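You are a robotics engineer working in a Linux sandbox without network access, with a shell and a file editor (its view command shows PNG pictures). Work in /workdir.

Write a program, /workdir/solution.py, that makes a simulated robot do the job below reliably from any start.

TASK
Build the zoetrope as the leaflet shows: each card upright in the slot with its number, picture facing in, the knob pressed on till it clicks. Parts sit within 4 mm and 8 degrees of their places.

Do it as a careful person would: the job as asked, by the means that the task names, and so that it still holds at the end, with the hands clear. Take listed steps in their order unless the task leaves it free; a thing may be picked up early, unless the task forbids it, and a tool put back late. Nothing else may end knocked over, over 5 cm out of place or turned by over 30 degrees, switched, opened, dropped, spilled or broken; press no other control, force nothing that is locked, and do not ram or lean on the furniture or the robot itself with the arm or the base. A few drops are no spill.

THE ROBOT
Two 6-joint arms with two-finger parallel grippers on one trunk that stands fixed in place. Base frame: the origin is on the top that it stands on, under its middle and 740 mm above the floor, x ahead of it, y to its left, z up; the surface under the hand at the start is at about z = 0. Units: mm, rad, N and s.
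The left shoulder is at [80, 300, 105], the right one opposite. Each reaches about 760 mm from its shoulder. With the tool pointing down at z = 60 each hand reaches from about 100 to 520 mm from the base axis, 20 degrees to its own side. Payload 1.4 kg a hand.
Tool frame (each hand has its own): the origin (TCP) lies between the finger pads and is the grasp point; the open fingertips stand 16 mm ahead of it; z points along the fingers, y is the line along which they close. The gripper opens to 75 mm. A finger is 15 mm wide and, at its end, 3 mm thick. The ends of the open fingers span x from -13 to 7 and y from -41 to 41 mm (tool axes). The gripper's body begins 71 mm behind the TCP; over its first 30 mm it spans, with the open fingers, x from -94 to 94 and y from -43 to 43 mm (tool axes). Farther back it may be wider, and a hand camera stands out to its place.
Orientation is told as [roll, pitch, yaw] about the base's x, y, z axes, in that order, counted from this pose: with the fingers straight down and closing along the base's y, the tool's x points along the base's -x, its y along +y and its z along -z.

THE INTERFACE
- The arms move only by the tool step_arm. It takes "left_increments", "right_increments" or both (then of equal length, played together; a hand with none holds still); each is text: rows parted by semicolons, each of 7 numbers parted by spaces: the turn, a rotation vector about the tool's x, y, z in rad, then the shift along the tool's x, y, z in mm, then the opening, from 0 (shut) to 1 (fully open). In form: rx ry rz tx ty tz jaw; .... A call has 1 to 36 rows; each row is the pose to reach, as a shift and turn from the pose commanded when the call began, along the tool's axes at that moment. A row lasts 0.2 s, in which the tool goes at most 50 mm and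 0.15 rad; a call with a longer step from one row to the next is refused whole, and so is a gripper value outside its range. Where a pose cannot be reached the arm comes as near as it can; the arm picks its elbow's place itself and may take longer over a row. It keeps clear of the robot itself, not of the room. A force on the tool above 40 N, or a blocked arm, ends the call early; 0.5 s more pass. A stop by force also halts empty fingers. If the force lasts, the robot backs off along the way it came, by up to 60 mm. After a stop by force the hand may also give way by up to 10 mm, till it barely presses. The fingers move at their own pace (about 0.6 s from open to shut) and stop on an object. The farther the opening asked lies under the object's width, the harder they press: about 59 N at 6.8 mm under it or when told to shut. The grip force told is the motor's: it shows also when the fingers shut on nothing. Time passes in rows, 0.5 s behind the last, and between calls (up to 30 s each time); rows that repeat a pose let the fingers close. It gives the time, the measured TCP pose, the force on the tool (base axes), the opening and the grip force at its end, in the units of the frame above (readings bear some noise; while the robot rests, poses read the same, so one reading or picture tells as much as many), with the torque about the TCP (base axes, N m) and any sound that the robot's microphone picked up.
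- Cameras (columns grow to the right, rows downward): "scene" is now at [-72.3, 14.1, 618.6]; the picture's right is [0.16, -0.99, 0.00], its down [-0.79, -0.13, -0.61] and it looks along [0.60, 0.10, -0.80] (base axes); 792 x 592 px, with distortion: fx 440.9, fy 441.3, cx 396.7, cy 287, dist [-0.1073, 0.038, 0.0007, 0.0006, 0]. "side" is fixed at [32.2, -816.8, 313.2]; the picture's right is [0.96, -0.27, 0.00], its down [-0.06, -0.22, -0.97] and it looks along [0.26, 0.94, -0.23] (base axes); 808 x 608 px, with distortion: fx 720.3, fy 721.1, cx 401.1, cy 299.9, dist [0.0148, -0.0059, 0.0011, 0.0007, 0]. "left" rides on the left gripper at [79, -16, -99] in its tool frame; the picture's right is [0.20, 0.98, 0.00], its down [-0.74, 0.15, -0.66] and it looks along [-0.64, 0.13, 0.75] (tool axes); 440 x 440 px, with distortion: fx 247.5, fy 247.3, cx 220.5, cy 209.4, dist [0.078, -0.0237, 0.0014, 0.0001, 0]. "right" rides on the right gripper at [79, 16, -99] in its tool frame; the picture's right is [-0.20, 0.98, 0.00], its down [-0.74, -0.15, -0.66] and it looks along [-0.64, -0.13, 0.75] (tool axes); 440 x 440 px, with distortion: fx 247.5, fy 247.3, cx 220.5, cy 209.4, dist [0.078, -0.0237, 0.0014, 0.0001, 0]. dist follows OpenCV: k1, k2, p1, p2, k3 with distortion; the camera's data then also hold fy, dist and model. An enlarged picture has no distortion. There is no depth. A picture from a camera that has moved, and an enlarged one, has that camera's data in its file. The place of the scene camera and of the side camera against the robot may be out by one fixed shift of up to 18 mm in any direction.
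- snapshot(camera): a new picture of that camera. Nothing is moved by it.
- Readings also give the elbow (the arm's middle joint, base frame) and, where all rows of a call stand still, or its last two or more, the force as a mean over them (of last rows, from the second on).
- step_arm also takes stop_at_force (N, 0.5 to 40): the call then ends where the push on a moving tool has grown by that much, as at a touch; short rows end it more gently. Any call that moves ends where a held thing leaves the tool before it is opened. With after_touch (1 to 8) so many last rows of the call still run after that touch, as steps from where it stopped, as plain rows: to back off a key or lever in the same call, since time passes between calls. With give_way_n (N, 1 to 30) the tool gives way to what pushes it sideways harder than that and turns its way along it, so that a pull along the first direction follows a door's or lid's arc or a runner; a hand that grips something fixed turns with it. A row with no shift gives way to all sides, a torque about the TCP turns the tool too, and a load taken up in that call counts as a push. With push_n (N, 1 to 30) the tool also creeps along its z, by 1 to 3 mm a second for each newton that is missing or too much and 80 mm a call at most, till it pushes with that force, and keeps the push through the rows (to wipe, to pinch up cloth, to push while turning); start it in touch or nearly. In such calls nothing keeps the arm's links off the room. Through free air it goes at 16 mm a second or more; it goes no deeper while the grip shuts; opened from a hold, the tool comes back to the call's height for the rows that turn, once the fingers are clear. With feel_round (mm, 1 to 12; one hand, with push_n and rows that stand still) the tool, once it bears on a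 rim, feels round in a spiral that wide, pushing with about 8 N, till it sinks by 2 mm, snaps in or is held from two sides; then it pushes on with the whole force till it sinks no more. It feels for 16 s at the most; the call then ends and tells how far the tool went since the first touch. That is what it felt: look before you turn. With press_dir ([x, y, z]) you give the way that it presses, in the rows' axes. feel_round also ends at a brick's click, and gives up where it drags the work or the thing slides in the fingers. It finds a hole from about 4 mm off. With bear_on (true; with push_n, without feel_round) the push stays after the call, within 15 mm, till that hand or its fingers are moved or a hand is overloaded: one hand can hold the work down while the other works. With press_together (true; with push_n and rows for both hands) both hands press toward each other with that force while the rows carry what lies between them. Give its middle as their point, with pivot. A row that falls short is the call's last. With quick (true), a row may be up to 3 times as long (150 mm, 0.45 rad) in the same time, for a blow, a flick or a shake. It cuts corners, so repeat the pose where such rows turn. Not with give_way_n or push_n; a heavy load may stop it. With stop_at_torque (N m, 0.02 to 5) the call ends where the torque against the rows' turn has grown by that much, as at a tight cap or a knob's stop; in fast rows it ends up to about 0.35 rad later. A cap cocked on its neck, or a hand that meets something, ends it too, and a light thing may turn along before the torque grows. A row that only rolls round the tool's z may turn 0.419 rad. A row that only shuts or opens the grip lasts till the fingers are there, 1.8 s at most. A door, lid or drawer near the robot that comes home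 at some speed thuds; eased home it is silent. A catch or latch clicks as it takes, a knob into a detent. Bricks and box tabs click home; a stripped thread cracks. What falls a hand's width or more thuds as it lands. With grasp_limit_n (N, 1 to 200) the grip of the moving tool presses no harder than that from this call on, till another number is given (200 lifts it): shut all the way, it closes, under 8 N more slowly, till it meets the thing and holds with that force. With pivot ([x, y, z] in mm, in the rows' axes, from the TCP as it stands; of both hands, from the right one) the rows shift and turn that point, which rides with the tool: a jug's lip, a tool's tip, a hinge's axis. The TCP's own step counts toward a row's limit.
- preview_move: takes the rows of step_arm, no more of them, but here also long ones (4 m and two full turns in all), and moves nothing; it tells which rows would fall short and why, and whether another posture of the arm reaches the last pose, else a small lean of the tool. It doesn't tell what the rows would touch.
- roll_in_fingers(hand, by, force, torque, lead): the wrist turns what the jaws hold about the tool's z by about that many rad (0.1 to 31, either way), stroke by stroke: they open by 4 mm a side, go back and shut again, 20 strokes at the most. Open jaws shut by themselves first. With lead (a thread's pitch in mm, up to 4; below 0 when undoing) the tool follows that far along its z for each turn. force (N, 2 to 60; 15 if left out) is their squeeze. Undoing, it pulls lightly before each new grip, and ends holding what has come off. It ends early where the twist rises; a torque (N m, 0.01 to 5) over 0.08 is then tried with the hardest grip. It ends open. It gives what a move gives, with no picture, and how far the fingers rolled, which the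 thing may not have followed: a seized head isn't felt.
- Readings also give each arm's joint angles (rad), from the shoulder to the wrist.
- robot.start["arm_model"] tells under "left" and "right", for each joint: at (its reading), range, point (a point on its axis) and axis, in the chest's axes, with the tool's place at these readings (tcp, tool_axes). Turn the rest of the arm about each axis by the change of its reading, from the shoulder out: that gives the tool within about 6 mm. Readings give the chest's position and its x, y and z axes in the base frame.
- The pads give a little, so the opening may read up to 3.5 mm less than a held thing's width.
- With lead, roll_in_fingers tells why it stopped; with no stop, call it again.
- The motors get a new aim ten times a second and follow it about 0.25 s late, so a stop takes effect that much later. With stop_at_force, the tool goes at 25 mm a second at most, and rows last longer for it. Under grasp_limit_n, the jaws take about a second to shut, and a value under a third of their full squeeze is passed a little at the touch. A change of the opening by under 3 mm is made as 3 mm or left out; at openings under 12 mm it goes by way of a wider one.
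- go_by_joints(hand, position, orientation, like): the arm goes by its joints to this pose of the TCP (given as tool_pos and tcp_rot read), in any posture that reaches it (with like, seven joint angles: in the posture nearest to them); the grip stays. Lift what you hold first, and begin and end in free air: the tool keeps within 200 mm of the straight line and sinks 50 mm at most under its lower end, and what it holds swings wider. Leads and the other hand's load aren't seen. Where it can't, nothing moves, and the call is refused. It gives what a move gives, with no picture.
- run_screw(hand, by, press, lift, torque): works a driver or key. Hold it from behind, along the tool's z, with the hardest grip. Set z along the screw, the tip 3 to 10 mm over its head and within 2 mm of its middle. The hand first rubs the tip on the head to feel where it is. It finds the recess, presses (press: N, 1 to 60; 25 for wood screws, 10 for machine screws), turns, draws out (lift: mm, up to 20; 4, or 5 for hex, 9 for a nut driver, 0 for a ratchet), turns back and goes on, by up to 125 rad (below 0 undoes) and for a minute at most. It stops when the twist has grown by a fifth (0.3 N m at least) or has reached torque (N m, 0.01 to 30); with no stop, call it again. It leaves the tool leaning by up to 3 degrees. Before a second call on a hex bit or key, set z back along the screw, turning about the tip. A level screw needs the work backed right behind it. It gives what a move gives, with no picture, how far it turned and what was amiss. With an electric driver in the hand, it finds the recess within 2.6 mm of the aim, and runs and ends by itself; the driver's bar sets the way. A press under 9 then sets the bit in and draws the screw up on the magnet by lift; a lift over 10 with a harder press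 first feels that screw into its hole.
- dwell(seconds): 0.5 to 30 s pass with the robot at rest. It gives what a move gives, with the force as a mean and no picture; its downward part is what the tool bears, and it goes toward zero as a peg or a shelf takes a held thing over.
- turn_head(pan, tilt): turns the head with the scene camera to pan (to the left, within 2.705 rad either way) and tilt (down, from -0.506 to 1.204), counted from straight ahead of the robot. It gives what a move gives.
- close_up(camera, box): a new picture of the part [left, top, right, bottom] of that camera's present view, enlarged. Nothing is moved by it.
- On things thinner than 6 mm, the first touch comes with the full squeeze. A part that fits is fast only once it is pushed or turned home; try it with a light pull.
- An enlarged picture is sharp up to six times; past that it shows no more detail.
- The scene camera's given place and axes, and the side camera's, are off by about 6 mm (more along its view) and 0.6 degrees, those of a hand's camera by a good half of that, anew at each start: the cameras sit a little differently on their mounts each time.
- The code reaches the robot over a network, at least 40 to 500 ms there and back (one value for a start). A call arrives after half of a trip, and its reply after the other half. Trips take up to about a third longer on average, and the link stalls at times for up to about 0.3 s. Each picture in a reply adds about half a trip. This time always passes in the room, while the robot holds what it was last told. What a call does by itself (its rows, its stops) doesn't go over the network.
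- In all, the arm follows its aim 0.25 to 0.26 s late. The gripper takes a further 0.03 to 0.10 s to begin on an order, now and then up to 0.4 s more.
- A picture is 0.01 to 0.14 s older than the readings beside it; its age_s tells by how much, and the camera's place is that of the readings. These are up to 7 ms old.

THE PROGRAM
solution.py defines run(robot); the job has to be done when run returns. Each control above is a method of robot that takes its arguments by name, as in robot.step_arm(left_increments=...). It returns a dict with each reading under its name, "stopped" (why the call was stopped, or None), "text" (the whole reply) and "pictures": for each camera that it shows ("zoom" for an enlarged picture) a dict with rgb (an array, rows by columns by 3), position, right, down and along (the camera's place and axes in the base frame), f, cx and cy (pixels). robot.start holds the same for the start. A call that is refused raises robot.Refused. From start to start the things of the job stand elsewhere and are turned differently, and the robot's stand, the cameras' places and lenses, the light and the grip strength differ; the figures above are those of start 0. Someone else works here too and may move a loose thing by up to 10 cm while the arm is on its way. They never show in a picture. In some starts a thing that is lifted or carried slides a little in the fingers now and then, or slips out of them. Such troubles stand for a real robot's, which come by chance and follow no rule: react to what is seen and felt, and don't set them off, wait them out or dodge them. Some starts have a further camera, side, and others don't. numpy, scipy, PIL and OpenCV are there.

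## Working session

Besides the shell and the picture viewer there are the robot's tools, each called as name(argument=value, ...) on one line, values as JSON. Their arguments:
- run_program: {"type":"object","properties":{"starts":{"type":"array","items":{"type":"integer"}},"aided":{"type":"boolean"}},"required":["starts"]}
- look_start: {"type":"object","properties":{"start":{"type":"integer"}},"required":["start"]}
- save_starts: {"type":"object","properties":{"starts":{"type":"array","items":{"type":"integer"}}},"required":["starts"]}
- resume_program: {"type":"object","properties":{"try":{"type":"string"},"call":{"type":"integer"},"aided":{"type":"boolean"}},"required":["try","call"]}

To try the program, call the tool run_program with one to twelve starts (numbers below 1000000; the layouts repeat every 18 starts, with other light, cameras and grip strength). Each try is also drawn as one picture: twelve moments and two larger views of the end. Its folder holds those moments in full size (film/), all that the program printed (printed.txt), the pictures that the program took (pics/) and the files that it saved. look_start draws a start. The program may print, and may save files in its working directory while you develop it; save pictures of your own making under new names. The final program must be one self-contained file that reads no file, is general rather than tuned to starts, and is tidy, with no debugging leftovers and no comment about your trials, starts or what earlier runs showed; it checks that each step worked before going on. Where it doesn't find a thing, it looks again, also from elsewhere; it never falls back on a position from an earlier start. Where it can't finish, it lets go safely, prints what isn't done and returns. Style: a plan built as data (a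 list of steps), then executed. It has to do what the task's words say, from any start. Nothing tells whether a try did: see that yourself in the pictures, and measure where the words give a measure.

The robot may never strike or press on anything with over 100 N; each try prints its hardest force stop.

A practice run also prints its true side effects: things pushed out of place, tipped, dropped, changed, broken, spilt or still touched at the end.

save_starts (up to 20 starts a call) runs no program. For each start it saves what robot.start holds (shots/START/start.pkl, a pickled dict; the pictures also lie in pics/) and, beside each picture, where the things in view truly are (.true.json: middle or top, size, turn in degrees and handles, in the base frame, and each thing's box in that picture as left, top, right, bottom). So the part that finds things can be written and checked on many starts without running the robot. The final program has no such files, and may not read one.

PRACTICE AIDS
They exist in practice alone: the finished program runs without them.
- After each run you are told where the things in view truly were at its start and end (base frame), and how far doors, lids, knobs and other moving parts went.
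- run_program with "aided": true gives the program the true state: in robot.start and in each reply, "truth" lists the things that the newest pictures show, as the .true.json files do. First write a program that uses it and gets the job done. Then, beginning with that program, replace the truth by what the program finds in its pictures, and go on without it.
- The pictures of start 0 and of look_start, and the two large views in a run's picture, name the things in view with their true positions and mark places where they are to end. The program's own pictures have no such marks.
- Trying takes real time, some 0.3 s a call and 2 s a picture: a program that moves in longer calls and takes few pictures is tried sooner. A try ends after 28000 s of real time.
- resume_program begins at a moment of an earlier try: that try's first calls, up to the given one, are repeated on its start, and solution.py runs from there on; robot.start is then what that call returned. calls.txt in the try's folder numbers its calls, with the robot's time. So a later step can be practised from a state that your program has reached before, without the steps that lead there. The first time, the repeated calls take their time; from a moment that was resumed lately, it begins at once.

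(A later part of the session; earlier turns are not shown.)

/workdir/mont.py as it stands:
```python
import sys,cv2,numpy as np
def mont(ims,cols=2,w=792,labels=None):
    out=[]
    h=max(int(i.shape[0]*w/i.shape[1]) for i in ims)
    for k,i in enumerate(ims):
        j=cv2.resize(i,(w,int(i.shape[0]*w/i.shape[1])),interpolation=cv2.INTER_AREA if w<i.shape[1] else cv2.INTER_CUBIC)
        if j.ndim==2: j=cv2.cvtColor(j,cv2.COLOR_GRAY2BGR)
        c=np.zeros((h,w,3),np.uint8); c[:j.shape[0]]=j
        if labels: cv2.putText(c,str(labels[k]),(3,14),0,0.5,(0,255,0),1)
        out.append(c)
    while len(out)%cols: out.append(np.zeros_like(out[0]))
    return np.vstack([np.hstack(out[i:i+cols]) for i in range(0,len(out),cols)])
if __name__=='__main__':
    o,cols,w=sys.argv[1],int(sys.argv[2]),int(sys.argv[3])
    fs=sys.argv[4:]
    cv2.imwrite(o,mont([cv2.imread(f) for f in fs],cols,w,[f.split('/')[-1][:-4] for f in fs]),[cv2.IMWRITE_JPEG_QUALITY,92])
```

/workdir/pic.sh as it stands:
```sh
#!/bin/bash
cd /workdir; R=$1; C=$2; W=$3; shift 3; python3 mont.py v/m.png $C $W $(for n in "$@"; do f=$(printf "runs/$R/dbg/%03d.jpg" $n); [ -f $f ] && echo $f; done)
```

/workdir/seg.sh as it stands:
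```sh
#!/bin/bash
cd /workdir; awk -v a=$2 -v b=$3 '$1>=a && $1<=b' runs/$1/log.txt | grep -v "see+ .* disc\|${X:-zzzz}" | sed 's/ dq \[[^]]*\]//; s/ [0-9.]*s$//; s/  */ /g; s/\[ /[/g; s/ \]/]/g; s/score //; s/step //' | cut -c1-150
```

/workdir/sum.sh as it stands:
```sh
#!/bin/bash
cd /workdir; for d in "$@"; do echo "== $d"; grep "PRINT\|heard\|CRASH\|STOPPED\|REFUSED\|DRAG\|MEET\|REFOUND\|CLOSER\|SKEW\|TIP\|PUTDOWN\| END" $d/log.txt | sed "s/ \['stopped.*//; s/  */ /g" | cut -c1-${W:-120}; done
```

run_program(starts=[78,79,80,81,82,83,84,85,86,87,88,89])

```text
start 78: the program ran to its end; ended at 1138 s after 656 calls; force stops 0; side effects: none; picture: runs/034_start78/film.png
truly, at the start (base frame, mm): bearing collar middle [110.0, -97.0, 6.0], turned -166.0 degrees; slotted disc middle [217.0, 152.0, 27.0], turned 130.0 degrees; spacer sleeve middle [432.0, 189.0, 26.0], turned 111.0 degrees; picture card middle [260.0, -305.0, 41.0], turned -90.0 degrees; picture card middle [260.0, -377.0, 41.0], turned -90.0 degrees; picture card middle [260.0, -449.0, 41.0], turned -90.0 degrees; picture card middle [260.0, -521.0, 41.0], turned -90.0 degrees; picture card middle [355.0, -305.0, 41.0], turned -90.0 degrees; picture card middle [355.0, -377.0, 41.0], turned -90.0 degrees; picture card middle [355.0, -449.0, 41.0], turned -90.0 degrees; picture card middle [355.0, -521.0, 41.0], turned -90.0 degrees; picture card middle [450.0, -305.0, 41.0], turned -90.0 degrees; picture card middle [450.0, -377.0, 41.0], turned -90.0 degrees; picture card middle [450.0, -449.0, 41.0], turned -90.0 degrees; picture card middle [450.0, -521.0, 41.0], turned -90.0 degrees; top ring middle [435.0, 20.0, 22.0], turned -90.0 degrees
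truly, at the end (base frame, mm): bearing collar middle [361.0, -169.0, 42.0], turned 163.0 degrees; slotted disc middle [360.0, -170.0, 65.0], turned 105.0 degrees; spacer sleeve middle [360.0, -170.0, 98.0], turned 111.0 degrees; picture card middle [426.0, -152.0, 83.0], turned -75.0 degrees; picture card middle [295.0, -153.0, 83.0], turned 75.0 degrees; picture card middle [378.0, -236.0, 83.0], turned -165.0 degrees; picture card middle [343.0, -104.0, 83.0], turned 15.0 degrees; picture card middle [312.0, -218.0, 83.0], turned 135.0 degrees; picture card middle [378.0, -104.0, 83.0], turned -15.0 degrees; picture card middle [409.0, -218.0, 83.0], turned -135.0 degrees; picture card middle [294.0, -188.0, 83.0], turned 105.0 degrees; picture card middle [343.0, -236.0, 83.0], turned 165.0 degrees; picture card middle [312.0, -122.0, 83.0], turned 45.0 degrees; picture card middle [426.0, -187.0, 83.0], turned -105.0 degrees; picture card middle [408.0, -122.0, 83.0], turned -45.0 degrees; top ring middle [360.0, -170.0, 120.0], turned -135.0 degrees

start 79: the program ran to its end; ended at 850 s after 592 calls; force stops 0; side effects: none; picture: runs/034_start79/film.png
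truly, at the start (base frame, mm): bearing collar middle [225.0, 287.0, 16.0], turned 0.0 degrees; slotted disc middle [266.0, 476.0, 27.0], turned 38.0 degrees; spacer sleeve middle [439.0, 379.0, 26.0], turned 90.0 degrees; picture card middle [260.0, -55.0, 41.0], turned -90.0 degrees; picture card middle [260.0, -127.0, 41.0], turned -90.0 degrees; picture card middle [260.0, -199.0, 41.0], turned -90.0 degrees; picture card middle [260.0, -271.0, 41.0], turned -90.0 degrees; picture card middle [355.0, -55.0, 41.0], turned -90.0 degrees; picture card middle [355.0, -127.0, 41.0], turned -90.0 degrees; picture card middle [355.0, -199.0, 41.0], turned -90.0 degrees; picture card middle [355.0, -271.0, 41.0], turned -90.0 degrees; picture card middle [450.0, -55.0, 41.0], turned -90.0 degrees; picture card middle [450.0, -127.0, 41.0], turned -90.0 degrees; picture card middle [450.0, -199.0, 41.0], turned -90.0 degrees; picture card middle [450.0, -271.0, 41.0], turned -90.0 degrees; top ring middle [435.0, 270.0, 22.0], turned -90.0 degrees
truly, at the end (base frame, mm): bearing collar middle [360.0, 80.0, 42.0], turned -30.0 degrees; slotted disc middle [360.0, 80.0, 65.0], turned 138.0 degrees; spacer sleeve middle [360.0, 80.0, 98.0], turned -129.0 degrees; picture card middle [406.0, 130.0, 83.0], turned -42.0 degrees; picture card middle [295.0, 59.0, 83.0], turned 108.0 degrees; picture card middle [410.0, 34.0, 83.0], turned -132.0 degrees; picture card middle [310.0, 125.0, 83.0], turned 48.0 degrees; picture card middle [346.0, 13.0, 83.0], turned 168.0 degrees; picture card middle [339.0, 145.0, 83.0], turned 18.0 degrees; picture card middle [427.0, 65.0, 83.0], turned -103.0 degrees; picture card middle [314.0, 30.0, 83.0], turned 138.0 degrees;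 picture card middle [380.0, 15.0, 83.0], turned -162.0 degrees; picture card middle [294.0, 94.0, 83.0], turned 78.0 degrees; picture card middle [425.0, 100.0, 83.0], turned -72.0 degrees; picture card middle [375.0, 146.0, 83.0], turned -12.0 degrees; top ring middle [360.0, 80.0, 120.0], turned -103.0 degrees
put the sleeve on the spindle: the sleeve is not where it was

start 80: the program ran to its end; ended at 931 s after 657 calls; force stops 0; side effects: none; picture: runs/034_start80/film.png
truly, at the start (base frame, mm): bearing collar middle [211.0, 63.0, 16.0], turned 43.0 degrees; slotted disc middle [240.0, 392.0, 27.0], turned 68.0 degrees; spacer sleeve middle [415.0, 392.0, 26.0], turned -122.0 degrees; picture card middle [260.0, -105.0, 41.0], turned -90.0 degrees; picture card middle [260.0, -177.0, 41.0], turned -90.0 degrees; picture card middle [260.0, -249.0, 41.0], turned -90.0 degrees; picture card middle [260.0, -321.0, 41.0], turned -90.0 degrees; picture card middle [355.0, -105.0, 41.0], turned -90.0 degrees; picture card middle [355.0, -177.0, 41.0], turned -90.0 degrees; picture card middle [355.0, -249.0, 41.0], turned -90.0 degrees; picture card middle [355.0, -321.0, 41.0], turned -90.0 degrees; picture card middle [450.0, -105.0, 41.0], turned -90.0 degrees; picture card middle [450.0, -177.0, 41.0], turned -90.0 degrees; picture card middle [450.0, -249.0, 41.0], turned -90.0 degrees; picture card middle [450.0, -321.0, 41.0], turned -90.0 degrees; top ring middle [435.0, 220.0, 22.0], turned -90.0 degrees
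truly, at the end (base frame, mm): bearing collar middle [360.0, 30.0, 42.0], turned 13.0 degrees; slotted disc middle [360.0, 30.0, 65.0], turned 136.0 degrees; spacer sleeve middle [360.0, 30.0, 98.0], turned -14.0 degrees; picture card middle [407.0, 80.0, 83.0], turned -44.0 degrees; picture card middle [294.0, 12.0, 83.0], turned 106.0 degrees; picture card middle [409.0, -16.0, 83.0], turned -134.0 degrees; picture card middle [311.0, 78.0, 83.0], turned 46.0 degrees; picture card middle [344.0, -36.0, 83.0], turned 166.0 degrees; picture card middle [341.0, 96.0, 83.0], turned 16.0 degrees; picture card middle [426.0, 14.0, 83.0], turned -104.0 degrees; picture card middle [313.0, -18.0, 83.0], turned 136.0 degrees; picture card middle [379.0, -35.0, 83.0], turned -164.0 degrees; picture card middle [294.0, 47.0, 83.0], turned 76.0 degrees; picture card middle [425.0, 49.0, 83.0], turned -73.0 degrees; picture card middle [376.0, 96.0, 83.0], turned -14.0 degrees; top ring middle [361.0, 30.0, 120.0], turned -104.0 degrees

start 81: the program ran to its end; ended at 791 s after 698 calls; force stops 0; side effects: none; picture: runs/034_start81/film.png
truly, at the start (base frame, mm): bearing collar middle [225.0, 249.0, 16.0], turned 12.0 degrees; slotted disc middle [344.0, 443.0, 26.0], turned -93.0 degrees; spacer sleeve middle [456.0, 323.0, 26.0], turned 98.0 degrees; picture card middle [260.0, -105.0, 41.0], turned -90.0 degrees; picture card middle [260.0, -177.0, 41.0], turned -90.0 degrees; picture card middle [260.0, -249.0, 41.0], turned -90.0 degrees; picture card middle [260.0, -321.0, 41.0], turned -90.0 degrees; picture card middle [355.0, -105.0, 41.0], turned -90.0 degrees; picture card middle [355.0, -177.0, 41.0], turned -90.0 degrees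; picture card middle [355.0, -249.0, 41.0], turned -90.0 degrees; picture card middle [355.0, -321.0, 41.0], turned -90.0 degrees; picture card middle [450.0, -105.0, 41.0], turned -90.0 degrees; picture card middle [450.0, -177.0, 41.0], turned -90.0 degrees; picture card middle [450.0, -249.0, 41.0], turned -90.0 degrees; picture card middle [450.0, -321.0, 41.0], turned -90.0 degrees; top ring middle [435.0, 220.0, 22.0], turned -90.0 degrees
truly, at the end (base frame, mm): bearing collar middle [360.0, 30.0, 42.0], turned -16.0 degrees; slotted disc middle [360.0, 30.0, 65.0], turned 137.0 degrees; spacer sleeve middle [360.0, 30.0, 98.0], turned 10.0 degrees; picture card middle [407.0, 80.0, 83.0], turned -43.0 degrees; picture card middle [295.0, 10.0, 83.0], turned 107.0 degrees; picture card middle [410.0, -16.0, 83.0], turned -133.0 degrees; picture card middle [311.0, 77.0, 83.0], turned 47.0 degrees; picture card middle [345.0, -36.0, 83.0], turned 167.0 degrees; picture card middle [341.0, 95.0, 83.0], turned 17.0 degrees; picture card middle [427.0, 15.0, 83.0], turned -103.0 degrees; picture card middle [314.0, -20.0, 83.0], turned 137.0 degrees; picture card middle [380.0, -35.0, 83.0], turned -163.0 degrees; picture card middle [296.0, 45.0, 83.0], turned 77.0 degrees; picture card middle [425.0, 50.0, 83.0], turned -73.0 degrees; picture card middle [376.0, 96.0, 83.0], turned -13.0 degrees; top ring middle [360.0, 30.0, 120.0], turned -103.0 degrees

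start 82: the program ran to its end; ended at 1075 s after 737 calls; force stops 0; side effects: none; picture: runs/034_start82/film.png
truly, at the start (base frame, mm): bearing collar middle [139.0, 412.0, 6.0], turned 115.0 degrees; slotted disc middle [216.0, 593.0, 27.0], turned -53.0 degrees; spacer sleeve middle [493.0, 554.0, 26.0], turned -36.0 degrees; picture card middle [260.0, 95.0, 41.0], turned -90.0 degrees; picture card middle [260.0, 23.0, 41.0], turned -90.0 degrees; picture card middle [260.0, -49.0, 41.0], turned -90.0 degrees; picture card middle [260.0, -121.0, 41.0], turned -90.0 degrees; picture card middle [355.0, 95.0, 41.0], turned -90.0 degrees; picture card middle [355.0, 23.0, 41.0], turned -90.0 degrees; picture card middle [355.0, -49.0, 41.0], turned -90.0 degrees; picture card middle [355.0, -121.0, 41.0], turned -90.0 degrees; picture card middle [450.0, 95.0, 41.0], turned -90.0 degrees; picture card middle [450.0, 23.0, 41.0], turned -90.0 degrees; picture card middle [450.0, -49.0, 41.0], turned -90.0 degrees; picture card middle [450.0, -121.0, 41.0], turned -90.0 degrees; top ring middle [435.0, 420.0, 22.0], turned -90.0 degrees
truly, at the end (base frame, mm): bearing collar middle [360.0, 230.0, 42.0], turned -96.0 degrees; slotted disc middle [360.0, 230.0, 65.0], turned -164.0 degrees; spacer sleeve middle [360.0, 230.0, 98.0], turned -103.0 degrees; picture card middle [341.0, 295.0, 83.0], turned 16.0 degrees; picture card middle [344.0, 164.0, 83.0], turned 167.0 degrees; picture card middle [425.0, 249.0, 83.0], turned -74.0 degrees; picture card middle [295.0, 211.0, 83.0], turned 106.0 degrees; picture card middle [409.0, 183.0, 83.0], turned -134.0 degrees; picture card middle [294.0, 246.0, 83.0], turned 76.0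 degrees; picture card middle [407.0, 279.0, 83.0], turned -44.0 degrees; picture card middle [379.0, 165.0, 83.0], turned -164.0 degrees; picture card middle [426.0, 214.0, 83.0], turned -104.0 degrees; picture card middle [313.0, 181.0, 83.0], turned 136.0 degrees; picture card middle [376.0, 296.0, 83.0], turned -14.0 degrees; picture card middle [311.0, 277.0, 83.0], turned 46.0 degrees; top ring middle [360.0, 230.0, 120.0], turned -164.0 degrees
stand card 12 in its slot: the card 12 is not where it was

start 83: the program ran to its end; ended at 928 s after 798 calls; force stops 0; side effects: none; picture: runs/034_start83/film.png
truly, at the start (base frame, mm): bearing collar middle [216.0, 221.0, 16.0], turned 16.0 degrees; slotted disc middle [261.0, 432.0, 27.0], turned -144.0 degrees; spacer sleeve middle [550.0, 387.0, 9.0], turned 96.0 degrees; picture card middle [260.0, -105.0, 41.0], turned -90.0 degrees; picture card middle [260.0, -177.0, 41.0], turned -90.0 degrees; picture card middle [260.0, -249.0, 41.0], turned -90.0 degrees; picture card middle [260.0, -321.0, 41.0], turned -90.0 degrees; picture card middle [355.0, -105.0, 41.0], turned -90.0 degrees; picture card middle [355.0, -177.0, 41.0], turned -90.0 degrees; picture card middle [355.0, -249.0, 41.0], turned -90.0 degrees; picture card middle [355.0, -321.0, 41.0], turned -90.0 degrees; picture card middle [450.0, -105.0, 41.0], turned -90.0 degrees; picture card middle [450.0, -177.0, 41.0], turned -90.0 degrees; picture card middle [450.0, -249.0, 41.0], turned -90.0 degrees; picture card middle [450.0, -321.0, 41.0], turned -90.0 degrees; top ring middle [435.0, 220.0, 22.0], turned -90.0 degrees
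truly, at the end (base frame, mm): bearing collar middle [360.0, 30.0, 42.0], turned -4.0 degrees; slotted disc middle [360.0, 31.0, 65.0], turned -121.0 degrees; spacer sleeve middle [360.0, 30.0, 98.0], turned 128.0 degrees; picture card middle [301.0, 65.0, 83.0], turned 59.0 degrees; picture card middle [393.0, -29.0, 83.0], turned -151.0 degrees; picture card middle [394.0, 89.0, 83.0], turned -31.0 degrees; picture card middle [325.0, -28.0, 83.0], turned 149.0 degrees; picture card middle [428.0, 30.0, 83.0], turned -91.0 degrees; picture card middle [301.0, -3.0, 83.0], turned 119.0 degrees; picture card middle [360.0, 98.0, 83.0], turned -1.0 degrees; picture card middle [418.0, -4.0, 83.0], turned -121.0 degrees; picture card middle [419.0, 64.0, 83.0], turned -61.0 degrees; picture card middle [359.0, -38.0, 83.0], turned 179.0 degrees; picture card middle [327.0, 90.0, 83.0], turned 29.0 degrees; picture card middle [292.0, 31.0, 83.0], turned 89.0 degrees; top ring middle [361.0, 30.0, 120.0], turned -121.0 degrees
stand card 10 in its slot: the right arm stopped: stopped in row 6 (right hand): the held thing left the tool;
stand card 12 in its slot: the card 12 doesn't go into its slot

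start 84: the program ran to its end; ended at 741 s after 619 calls; force stops 0; side effects: none; picture: runs/034_start84/film.png
truly, at the start (base frame, mm): bearing collar middle [192.0, 217.0, 12.0], turned 28.0 degrees; slotted disc middle [290.0, 335.0, 27.0], turned -90.0 degrees; spacer sleeve middle [401.0, 354.0, 26.0], turned 116.0 degrees; picture card middle [260.0, -105.0, 41.0], turned -90.0 degrees; picture card middle [260.0, -177.0, 41.0], turned -90.0 degrees; picture card middle [260.0, -249.0, 41.0], turned -90.0 degrees; picture card middle [260.0, -321.0, 41.0], turned -90.0 degrees; picture card middle [355.0, -105.0, 41.0], turned -90.0 degrees; picture card middle [355.0, -177.0, 41.0], turned -90.0 degrees; picture card middle [355.0, -249.0, 41.0], turned -90.0 degrees; picture card middle [355.0, -321.0, 41.0], turned -90.0 degrees; picture card middle [450.0, -105.0, 41.0], turned -90.0 degrees; picture card middle [450.0, -177.0, 41.0], turned -90.0 degrees; picture card middle [450.0, -249.0, 41.0], turned -90.0 degrees; picture card middle [450.0, -321.0, 41.0], turned -90.0 degrees; top ring middle [435.0, 220.0, 22.0], turned -90.0 degrees
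truly, at the end (base frame, mm): bearing collar middle [360.0, 30.0, 42.0], turned 78.0 degrees; slotted disc middle [360.0, 30.0, 65.0], turned 134.0 degrees; spacer sleeve middle [360.0, 30.0, 98.0], turned 10.0 degrees; picture card middle [409.0, 77.0, 83.0], turned -46.0 degrees; picture card middle [294.0, 14.0, 83.0], turned 104.0 degrees; picture card middle [407.0, -19.0, 83.0], turned -136.0 degrees; picture card middle [312.0, 79.0, 83.0], turned 44.0 degrees; picture card middle [341.0, -36.0, 83.0], turned 164.0 degrees; picture card middle [343.0, 96.0, 83.0], turned 14.0 degrees; picture card middle [426.0, 11.0, 83.0], turned -106.0 degrees; picture card middle [311.0, -17.0, 83.0], turned 134.0 degrees; picture card middle [377.0, -36.0, 83.0], turned -166.0 degrees; picture card middle [295.0, 49.0, 83.0], turned 74.0 degrees; picture card middle [426.0, 46.0, 83.0], turned -76.0 degrees; picture card middle [379.0, 95.0, 83.0], turned -16.0 degrees; top ring middle [360.0, 30.0, 120.0], turned -106.0 degrees

start 85: the program ran to its end; ended at 1968 s after 1101 calls; force stops 0; side effects: none; picture: runs/034_start85/film.png
truly, at the start (base frame, mm): bearing collar middle [35.0, 153.0, 6.0], turned -59.0 degrees; slotted disc middle [231.0, 365.0, 27.0], turned 63.0 degrees; spacer sleeve middle [403.0, 302.0, 26.0], turned 20.0 degrees; picture card middle [210.0, -155.0, 41.0], turned -90.0 degrees; picture card middle [210.0, -227.0, 41.0], turned -90.0 degrees; picture card middle [210.0, -299.0, 41.0], turned -90.0 degrees; picture card middle [210.0, -371.0, 41.0], turned -90.0 degrees; picture card middle [305.0, -155.0, 41.0], turned -90.0 degrees; picture card middle [305.0, -227.0, 41.0], turned -90.0 degrees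; picture card middle [305.0, -299.0, 41.0], turned -90.0 degrees; picture card middle [305.0, -371.0, 41.0], turned -90.0 degrees; picture card middle [400.0, -155.0, 41.0], turned -90.0 degrees; picture card middle [400.0, -227.0, 41.0], turned -90.0 degrees; picture card middle [400.0, -299.0, 41.0], turned -90.0 degrees; picture card middle [400.0, -371.0, 41.0], turned -90.0 degrees; top ring middle [385.0, 170.0, 22.0], turned -90.0 degrees
truly, at the end (base frame, mm): bearing collar middle [311.0, -20.0, 42.0], turned 77.0 degrees; slotted disc middle [310.0, -20.0, 65.0], turned 78.0 degrees; spacer sleeve middle [310.0, -20.0, 98.0], turned 87.0 degrees; picture card middle [374.0, -34.0, 83.0], turned -102.0 degrees; picture card middle [259.0, 25.0, 83.0], turned 48.0 degrees; picture card middle [296.0, -87.0, 83.0], turned 168.0 degrees; picture card middle [325.0, 46.0, 83.0], turned -12.0 degrees; picture card middle [247.0, -40.0, 83.0], turned 108.0 degrees; picture card middle [356.0, 30.0, 83.0], turned -42.0 degrees; picture card middle [331.0, -85.0, 83.0], turned -162.0 degrees; picture card middle [243.0, -6.0, 83.0], turned 78.0 degrees; picture card middle [264.0, -71.0, 83.0], turned 138.0 degrees; picture card middle [289.0, 44.0, 83.0], turned 17.0 degrees; picture card middle [360.0, -66.0, 83.0], turned -132.0 degrees; picture card middle [375.0, 0.0, 83.0], turned -72.0 degrees; top ring middle [310.0, -20.0, 120.0], turned -162.0 degrees
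stand card 3 in its slot: the right arm stopped: stopped in row 7 (right hand): the held thing left the tool; 
stand card 3 in its slot: the card 3 is nowhere to be seen
stand card 3 in its slot: the card 3 is nowhere to be seen
stand card 3 in its slot: the card 3 is not where it was
stand card 3 in its slot: the card 3 can't be got hold of
stand card 7 in its slot: the fingers don't get round the card 7 that way

start 86: the program ran to its end; ended at 764 s after 654 calls; force stops 0; side effects: none; picture: runs/034_start86/film.png
truly, at the start (base frame, mm): bearing collar middle [239.0, 237.0, 16.0], turned -25.0 degrees; slotted disc middle [278.0, 433.0, 27.0], turned 117.0 degrees; spacer sleeve middle [546.0, 359.0, 9.0], turned -86.0 degrees; picture card middle [260.0, -105.0, 41.0], turned -90.0 degrees; picture card middle [260.0, -177.0, 41.0], turned -90.0 degrees; picture card middle [260.0, -249.0, 41.0], turned -90.0 degrees; picture card middle [260.0, -321.0, 41.0], turned -90.0 degrees; picture card middle [355.0, -105.0, 41.0], turned -90.0 degrees; picture card middle [355.0, -177.0, 41.0], turned -90.0 degrees; picture card middle [355.0, -249.0, 41.0], turned -90.0 degrees; picture card middle [355.0, -321.0, 41.0], turned -90.0 degrees; picture card middle [450.0, -105.0, 41.0], turned -90.0 degrees; picture card middle [450.0, -177.0, 41.0], turned -90.0 degrees; picture card middle [450.0, -249.0, 41.0], turned -90.0 degrees; picture card middle [450.0, -321.0, 41.0], turned -90.0 degrees; top ring middle [385.0, 210.0, 22.0], turned 78.0 degrees
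truly, at the end (base frame, mm): bearing collar middle [361.0, 31.0, 42.0], turned -55.0 degrees; slotted disc middle [360.0, 31.0, 65.0], turned 122.0 degrees; spacer sleeve middle [360.0, 31.0, 98.0], turned -89.0 degrees; picture card middle [417.0, 67.0, 83.0], turned -58.0 degrees; picture card middle [292.0, 27.0, 83.0], turned 92.0 degrees; picture card middle [397.0, -27.0, 83.0], turned -148.0 degrees; picture card middle [323.0, 88.0, 83.0], turned 32.0 degrees; picture card middle [329.0, -30.0, 83.0], turned 152.0 degrees; picture card middle [357.0, 96.0, 83.0], turned 2.0 degrees; picture card middle [420.0, -1.0, 83.0], turned -118.0 degrees; picture card middle [302.0, -6.0, 83.0], turned 122.0 degrees; picture card middle [362.0, -37.0, 83.0], turned -177.0 degrees; picture card middle [299.0, 62.0, 83.0], turned 62.0 degrees; picture card middle [428.0, 34.0, 83.0], turned -88.0 degrees; picture card middle [391.0, 91.0, 83.0], turned -27.0 degrees; top ring middle [360.0, 30.0, 120.0], turned 2.0 degrees

start 87: the program ran to its end; ended at 928 s after 676 calls; force stops 0; side effects: none; picture: runs/034_start87/film.png
truly, at the start (base frame, mm): bearing collar middle [175.0, 138.0, 6.0], turned 46.0 degrees; slotted disc middle [255.0, 425.0, 27.0], turned 103.0 degrees; spacer sleeve middle [404.0, 368.0, 26.0], turned -40.0 degrees; picture card middle [260.0, -105.0, 41.0], turned -90.0 degrees; picture card middle [260.0, -177.0, 41.0], turned -90.0 degrees; picture card middle [260.0, -249.0, 41.0], turned -90.0 degrees; picture card middle [260.0, -321.0, 41.0], turned -90.0 degrees; picture card middle [355.0, -105.0, 41.0], turned -90.0 degrees; picture card middle [355.0, -177.0, 41.0], turned -90.0 degrees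; picture card middle [355.0, -249.0, 41.0], turned -90.0 degrees; picture card middle [355.0, -321.0, 41.0], turned -90.0 degrees; picture card middle [450.0, -105.0, 41.0], turned -90.0 degrees; picture card middle [450.0, -177.0, 41.0], turned -90.0 degrees; picture card middle [450.0, -249.0, 41.0], turned -90.0 degrees; picture card middle [450.0, -321.0, 41.0], turned -90.0 degrees; top ring middle [435.0, 220.0, 22.0], turned -90.0 degrees
truly, at the end (base frame, mm): bearing collar middle [360.0, 30.0, 42.0], turned 23.0 degrees; slotted disc middle [360.0, 30.0, 65.0], turned 127.0 degrees; spacer sleeve middle [360.0, 30.0, 98.0], turned 32.0 degrees; picture card middle [414.0, 71.0, 83.0], turned -53.0 degrees; picture card middle [292.0, 22.0, 83.0], turned 97.0 degrees; picture card middle [401.0, -24.0, 83.0], turned -143.0 degrees; picture card middle [319.0, 85.0, 83.0], turned 37.0 degrees; picture card middle [333.0, -32.0, 83.0], turned 157.0 degrees; picture card middle [352.0, 98.0, 83.0], turned 7.0 degrees; picture card middle [421.0, 4.0, 83.0], turned -113.0 degrees; picture card middle [306.0, -11.0, 83.0], turned 127.0 degrees; picture card middle [368.0, -37.0, 83.0], turned -172.0 degrees; picture card middle [297.0, 57.0, 83.0], turned 67.0 degrees; picture card middle [427.0, 39.0, 83.0], turned -83.0 degrees; picture card middle [387.0, 93.0, 83.0], turned -23.0 degrees; top ring middle [360.0, 30.0, 120.0], turned -113.0 degrees

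start 88: the program ran to its end; ended at 820 s after 636 calls; force stops 0; side effects: none; picture: runs/034_start88/film.png
truly, at the start (base frame, mm): bearing collar middle [120.0, 112.0, 6.0], turned -113.0 degrees; slotted disc middle [298.0, 408.0, 27.0], turned -172.0 degrees; spacer sleeve middle [489.0, 369.0, 26.0], turned -54.0 degrees; picture card middle [260.0, -105.0, 41.0], turned -90.0 degrees; picture card middle [260.0, -177.0, 41.0], turned -90.0 degrees; picture card middle [260.0, -249.0, 41.0], turned -90.0 degrees; picture card middle [260.0, -321.0, 41.0], turned -90.0 degrees; picture card middle [355.0, -105.0, 41.0], turned -90.0 degrees; picture card middle [355.0, -177.0, 41.0], turned -90.0 degrees; picture card middle [355.0, -249.0, 41.0], turned -90.0 degrees; picture card middle [355.0, -321.0, 41.0], turned -90.0 degrees; picture card middle [450.0, -105.0, 41.0], turned -90.0 degrees; picture card middle [450.0, -177.0, 41.0], turned -90.0 degrees; picture card middle [450.0, -249.0, 41.0], turned -90.0 degrees; picture card middle [450.0, -321.0, 41.0], turned -90.0 degrees; top ring middle [435.0, 220.0, 22.0], turned -90.0 degrees
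truly, at the end (base frame, mm): bearing collar middle [361.0, 30.0, 42.0], turned -156.0 degrees; slotted disc middle [360.0, 30.0, 65.0], turned 118.0 degrees; spacer sleeve middle [360.0, 30.0, 98.0], turned -92.0 degrees; picture card middle [420.0, 63.0, 83.0], turned -62.0 degrees; picture card middle [292.0, 32.0, 83.0], turned 88.0 degrees; picture card middle [392.0, -30.0, 83.0], turned -152.0 degrees; picture card middle [328.0, 90.0, 83.0], turned 28.0 degrees; picture card middle [324.0, -28.0, 83.0], turned 148.0 degrees; picture card middle [362.0, 98.0, 83.0], turned -2.0 degrees; picture card middle [418.0, -5.0, 83.0], turned -122.0 degrees; picture card middle [300.0, -2.0, 83.0], turned 118.0 degrees; picture card middle [358.0, -38.0, 83.0], turned 179.0 degrees; picture card middle [302.0, 66.0, 83.0], turned 58.0 degrees; picture card middle [428.0, 28.0, 83.0], turned -92.0 degrees; picture card middle [396.0, 88.0, 83.0], turned -31.0 degrees; top ring middle [361.0, 30.0, 120.0], turned -122.0 degrees

start 89: the program ran to its end; ended at 962 s after 632 calls; force stops 0; side effects: none; picture: runs/034_start89/film.png
truly, at the start (base frame, mm): bearing collar middle [203.0, 70.0, 16.0], turned 95.0 degrees; slotted disc middle [348.0, 341.0, 26.0], turned -15.0 degrees; spacer sleeve middle [503.0, 236.0, 26.0], turned -41.0 degrees; picture card middle [260.0, -205.0, 41.0], turned -90.0 degrees; picture card middle [260.0, -277.0, 41.0], turned -90.0 degrees; picture card middle [260.0, -349.0, 41.0], turned -90.0 degrees; picture card middle [260.0, -421.0, 41.0], turned -90.0 degrees; picture card middle [355.0, -205.0, 41.0], turned -90.0 degrees; picture card middle [355.0, -277.0, 41.0], turned -90.0 degrees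; picture card middle [355.0, -349.0, 41.0], turned -90.0 degrees; picture card middle [355.0, -421.0, 41.0], turned -90.0 degrees; picture card middle [450.0, -205.0, 41.0], turned -90.0 degrees; picture card middle [450.0, -277.0, 41.0], turned -90.0 degrees; picture card middle [450.0, -349.0, 41.0], turned -90.0 degrees; picture card middle [450.0, -421.0, 41.0], turned -90.0 degrees; top ring middle [363.0, 111.0, 22.0], turned 85.0 degrees
truly, at the end (base frame, mm): bearing collar middle [360.0, -70.0, 42.0], turned 50.0 degrees; slotted disc middle [360.0, -70.0, 65.0], turned 119.0 degrees; spacer sleeve middle [360.0, -70.0, 98.0], turned 134.0 degrees; picture card middle [420.0, -37.0, 83.0], turned -61.0 degrees; picture card middle [292.0, -70.0, 83.0], turned 89.0 degrees; picture card middle [394.0, -129.0, 83.0], turned -151.0 degrees; picture card middle [327.0, -11.0, 83.0], turned 30.0 degrees; picture card middle [326.0, -129.0, 83.0], turned 149.0 degrees; picture card middle [361.0, -2.0, 83.0], turned 0.0 degrees; picture card middle [419.0, -104.0, 83.0], turned -121.0 degrees; picture card middle [301.0, -104.0, 83.0], turned 119.0 degrees; picture card middle [360.0, -138.0, 83.0], turned 180.0 degrees; picture card middle [302.0, -35.0, 83.0], turned 59.0 degrees; picture card middle [429.0, -71.0, 83.0], turned -91.0 degrees; picture card middle [395.0, -11.0, 83.0], turned -31.0 degrees; top ring middle [360.0, -70.0, 120.0], turned 119.0 degrees
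```

```bash
cd /workdir; rm -rf bak/src_034; cp -r src bak/src_034; W=110 ./sum.sh runs/034_* | grep -v "SKEW\|TIP\| END"
```

```text
== runs/034_start78
644 TEXT heard: snap
== runs/034_start79
 95 PRINT put the sleeve on the spindle: the sleeve is not where it was
 98 REFOUND left 0.82 sleeve [368.3 409.4 26.2] tilt 0 yaw -0
579 TEXT heard: snap
== runs/034_start80
645 TEXT heard: snap
== runs/034_start81
686 TEXT heard: snap
== runs/034_start82
556 PRINT stand card 12 in its slot: the card 12 is not where it was
566 REFOUND left 0.30 card 12 [349.3 92.3 41.4] tilt 0 yaw -1
569 REFOUND left 0.79 card 12 [349.3 92.9 41.4] tilt 0 yaw -1
675 MEET knob ('right', np.float64(11.2), '[234.4 -8.5 260.4] r[ -55. 91.9 -143.6]') 2s
689 PUTDOWN right knob [291.5 -92.3 10.4]
725 TEXT heard: snap
== runs/034_start83
109 PUTDOWN left sleeve [222.9 -17.1 19.2]
483 STOPPED stopped in row 6 (right hand): the held thing left the tool; the commanded pose is now the measure
483 TEXT heard: thud | stopped in row 6 (right hand): the held thing left the tool; the commanded pose is now 
483 PRINT stand card 10 in its slot: the right arm stopped: stopped in row 6 (right hand): the held thing left
491 REFOUND right 0.94 card 10 [ 197.2 -232.1 12.2] tilt 90 yaw 57
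494 CLOSER True card 10 [ 196.6 -232.2 12.7] tilt 90 yaw 62
506 MEET card 10 ('left', np.float64(11.8), '[ 247.4 -158.2 154.5] r[ 4.5 -91.5 -40.4]') 2s
659 PRINT stand card 12 in its slot: the card 12 doesn't go into its slot
786 TEXT heard: snap
== runs/034_start84
607 TEXT heard: snap
== runs/034_start85
222 STOPPED stopped in row 7 (right hand): the held thing left the tool; the commanded pose is now the measure
222 TEXT heard: thud | stopped in row 7 (right hand): the held thing left the tool; the commanded pose is now 
222 PRINT stand card 3 in its slot: the right arm stopped: stopped in row 7 (right hand): the held thing left 
239 REFOUND scene 0.30 card 3 [ 330.2 -186.8 26.4] tilt 90 yaw 176
252 REFOUND scene 0.30 card 3 [ 329.1 -185.9 26.5] tilt 90 yaw 176
293 REFOUND scene 0.32 card 3 [ 329.5 -189.4 26.7] tilt 90 yaw 176
305 PRINT stand card 3 in its slot: the card 3 is nowhere to be seen
314 REFOUND scene 0.30 card 3 [ 329.1 -186.6 26.9] tilt 90 yaw 176
324 REFOUND scene 0.30 card 3 [ 329. -186.7 26.9] tilt 90 yaw 176
363 REFOUND scene 0.31 card 3 [ 329.4 -190. 26.9] tilt 90 yaw 176
375 REFOUND scene 0.29 card 3 [ 328.1 -186.7 26.8] tilt 90 yaw 176
378 PRINT stand card 3 in its slot: the card 3 is nowhere to be seen
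385 REFOUND right 0.26 card 3 [ 331.3 -182.5 39.9] tilt 157 yaw 177
401 REFOUND scene 0.30 card 3 [ 329.3 -186.2 26.5] tilt 90 yaw 176
417 REFOUND right 0.93 card 3 [ 330.3 -186.1 26.7] tilt 90 yaw -4
421 CLOSER True card 3 [ 330.3 -186.1 26.6] tilt 90 yaw -4
423 DRAG card 3 right cost 3.7 at [ 6.3 -1.8 34.2] by [ 17.7 -17.7 0. ] tool z [ 0.3 0.1 -1. ]
427 PRINT stand card 3 in its slot: the card 3 is not where it was
438 REFOUND right 0.31 card 3 [ 325.8 -182.7 12.3] tilt 90 yaw 157
441 REFOUND right 0.70 card 3 [ 326.1 -181.6 11.8] tilt 91 yaw -78
444 CLOSER True card 3 [ 326.1 -181.7 11.9] tilt 91 yaw -111
444 DRAG card 3 right cost 7.1 at [-3.3 -5.8 31. ] by [24.1 6.5 0. ] tool z [ 0.3 -0. -1. ]
461 REFOUND right 0.31 card 3 [ 326.5 -182.5 12.1] tilt 90 yaw -63
464 REFOUND right 0.70 card 3 [ 326.9 -181.8 12.1] tilt 91 yaw -84
467 CLOSER True card 3 [ 326.9 -181.8 12.2] tilt 91 yaw -79
467 DRAG card 3 right cost 9.3 at [-3.2 -5. 28.1] by [24.1 6.5 0. ] tool z [ 0.3 -0.1 -1. ]
491 REFOUND scene 0.32 card 3 [ 325.7 -182.9 12.4] tilt 90 yaw -90
495 REFOUND right 0.70 card 3 [ 327.5 -181.8 12.2] tilt 91 yaw -83
498 CLOSER True card 3 [ 327.5 -181.8 12.3] tilt 91 yaw -111
500 DRAG card 3 right cost 10.4 at [-1.5 0. 31. ] by [ 21.7 -12.5 0. ] tool z [ 0. 0. -1.]
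514 REFOUND right 0.83 card 3 [ 332.5 -186.7 12.6] tilt 90 yaw -172
517 CLOSER True card 3 [ 332.7 -187. 12.3] tilt 90 yaw -178
517 DRAG card 3 right cost 12.7 at [-3.3 -2.9 36. ] by [ 17.7 -17.7 0. ] tool z [ 0.1 0.3 -1. ]
535 REFOUND right 0.30 card 3 [ 333.6 -188.8 12.5] tilt 90 yaw -167
538 REFOUND right 0.71 card 3 [ 334.2 -187.5 12.3] tilt 91 yaw -81
541 CLOSER True card 3 [ 334.3 -187.5 12.4] tilt 91 yaw -80
541 DRAG card 3 right cost 15.1 at [-1.5 -0. 8. ] by [ 17.7 -17.7 0. ] tool z [ 0. 0. -1.]
555 REFOUND right 0.90 card 3 [ 336.7 -194.3 12.6] tilt 90 yaw -171
558 CLOSER True card 3 [ 336.8 -194.3 12.5] tilt 90 yaw -152
558 DRAG card 3 right cost 12.8 at [ -3.4 -15.8 8. ] by [ 12.5 -21.7 0. ] tool z [ 0.3 -0. -1. ]
573 REFOUND right 0.93 card 3 [ 338.7 -196.7 12.5] tilt 90 yaw -156
576 CLOSER True card 3 [ 338.8 -196.6 12.4] tilt 90 yaw -135
576 DRAG card 3 right cost 14.6 at [ -1.5 -10. 8. ] by [ 11.6 -43.5 0. ] tool z [-0. -0. -1.]
584 REFOUND right 0.81 card 3 [ 345. -211.7 12.3] tilt 91 yaw -58
587 CLOSER True card 3 [ 344.9 -212.4 12.8] tilt 91 yaw -106
587 DRAG card 3 right cost 11.7 at [-1.5 0. 8. ] by [ 6.5 -24.1 0. ] tool z [ 0. -0. -1.]
599 PRINT stand card 3 in its slot: the card 3 can't be got hold of
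705 PRINT stand card 7 in its slot: the fingers don't get round the card 7 that way
929 REFOUND scene 0.86 card 3 [ 343.2 -213.9 12.5] tilt 90 yaw -169
932 CLOSER True card 3 [ 344.3 -214.3 12.6] tilt 90 yaw -179
949 MEET card 3 ('left', np.float64(9.7), '[234. 170.6 147.3] r[-12.8 17.9 69.2]') 4s
1085 TEXT heard: snap
== runs/034_start86
113 PUTDOWN left sleeve [165.9 -13.3 8.3]
642 TEXT heard: snap
== runs/034_start87
664 TEXT heard: snap
== runs/034_start88
624 TEXT heard: snap
== runs/034_start89
620 TEXT heard: snap
```

```bash
cd /workdir && ./seg.sh 034_start85 239 256 | grep -v "see .* \(stand\|board\|card\)" | cut -c1-110; ./pic.sh 034_start85 4 300 236 243 255 417 421 444 467 587
```

```text
239 see+ scene trial 0.52/0.23 n 33 sur 0.6 [2. -1.9 -0.4] [0. -0. 8.4]
239 see+ scene trial 0.76/0.34 n 42 sur 3.2 [0.6 -1.6 0.4] [0.7 3. -19.5]
239 see+ scene trial 0.81/0.41 n 42 sur 2.5 [0.8 1.6 0.2] [-0.8 -13.2 -12.2]
239 REFOUND scene 0.30 card 3 [330.2 -186.8 26.4] tilt 90 yaw 176
240 drive right by [-52.3 84.4 -66.4] short [-1.9 -0.8 -1.8] F [0.5, -0.4, 1.2] w 74.9
242 see+ right trial 0.54/0.50 n 130 sur 17.6 [-39.8 -25.2 -5.7] [0.1 -0.4 -10.5]
242 see+ right trial 0.52/0.21 n 86 sur 1.1 [0.9 3.5 -7.7] [-1.3 3.3 -5.2]
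242 see+ right trial 0.91/0.76 n 130 sur 5.1 [-4.5 -5.9 19.3] [7.3 8.2 9.8]
243 drive left by [-27.7 498.2 60.7] short [5.9 -1.1 -5.7] F [-0.7, -3.3, -4.5] w 75.0
244 drive right by [-149.7 -517.4 121.5] short [0.1 -0.4 1.5] F [0.4, -0.2, -2.8] w 74.9
248 see+ scene trial 0.70/0.15 n 51 sur 30.5 [10.8 44.1 -10.8] [0.1 3.3 -34.4]
248 see+ scene trial 0.69/0.60 n 102 sur 25.7 [-2.7 15.8 -32.1] [-17.3 14.1 -15.6]
248 see+ scene trial 0.91/0.90 n 93 sur 0.8 [-4.3 -5. -0.4] [0.8 -1.8 3.3]
249 see+ scene trial 0.57/0.16 n 71 sur 5.3 [26. 5.7 -2.] [-0. 0.3 4.6]
249 see+ scene trial 0.73/0.70 n 101 sur 15.7 [-2.2 -3.1 -1.6] [-14.2 16.3 -13.1]
249 see+ scene trial 0.91/0.90 n 93 sur 0.3 [-2.2 -0.5 2.3] [0.8 -1.8 3.3]
250 see+ scene trial 0.60/0.29 n 178 sur 23.5 [-17.7 -0.7 1.1] [-0. 8. 4.9]
250 see+ scene trial 0.57/0.13 n 76 sur 0.7 [1.4 -1.2 -6.7] [0. 2.6 4.6]
250 see+ scene trial 0.64/0.14 n 68 sur 0.8 [-1.6 -2.2 -3.3] [3.4 6.8 4.4]
251 see+ scene trial 0.60/0.30 n 178 sur 22.2 [-12.2 -0.2 0.7] [-0. 8. 5.]
251 see+ scene trial 0.68/0.14 n 64 sur 2.0 [-1.3 2.4 4.3] [1.5 7.3 -4.]
251 see+ scene trial 0.71/0.16 n 61 sur 0.9 [-0.9 3. -6.2] [2.4 8. 2.5]
252 see+ scene trial 0.52/0.26 n 130 sur 8.0 [-4.7 31.2 -2.4] [0.1 -1.4 -3.1]
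252 see+ scene trial 0.45/0.25 n 130 sur 4.1 [-10. 3.6 -12.8] [-1.2 0.2 -0.6]
252 see+ scene trial 0.64/0.37 n 157 sur 14.2 [9.8 24.6 10.7] [25.6 2.3 -14.2]
252 REFOUND scene 0.30 card 3 [329.1 -185.9 26.5] tilt 90 yaw 176
253 drive right by [146.3 516.2 -122.] short [1.3 -0.2 0.2] F [1.6, 0.8, 0.7] w 74.9
255 see+ right trial 0.53/0.49 n 81 sur 2.0 [8.6 -3.9 -6.4] [-0. 0.7 -3.4]
255 see+ right trial 0.51/0.20 n 87 sur 1.1 [0.7 2.1 -6.5] [-2.7 3.2 -5.1]
255 see+ right trial 0.93/0.79 n 130 sur 3.0 [-5.5 -13.2 9.2] [-2.8 3.9 -4.8]
256 drive left by [161.3 -568.9 -63.3] short [1.6 -0.4 2.9] F [1.1, -0.3, 2.0] w 75.0
```

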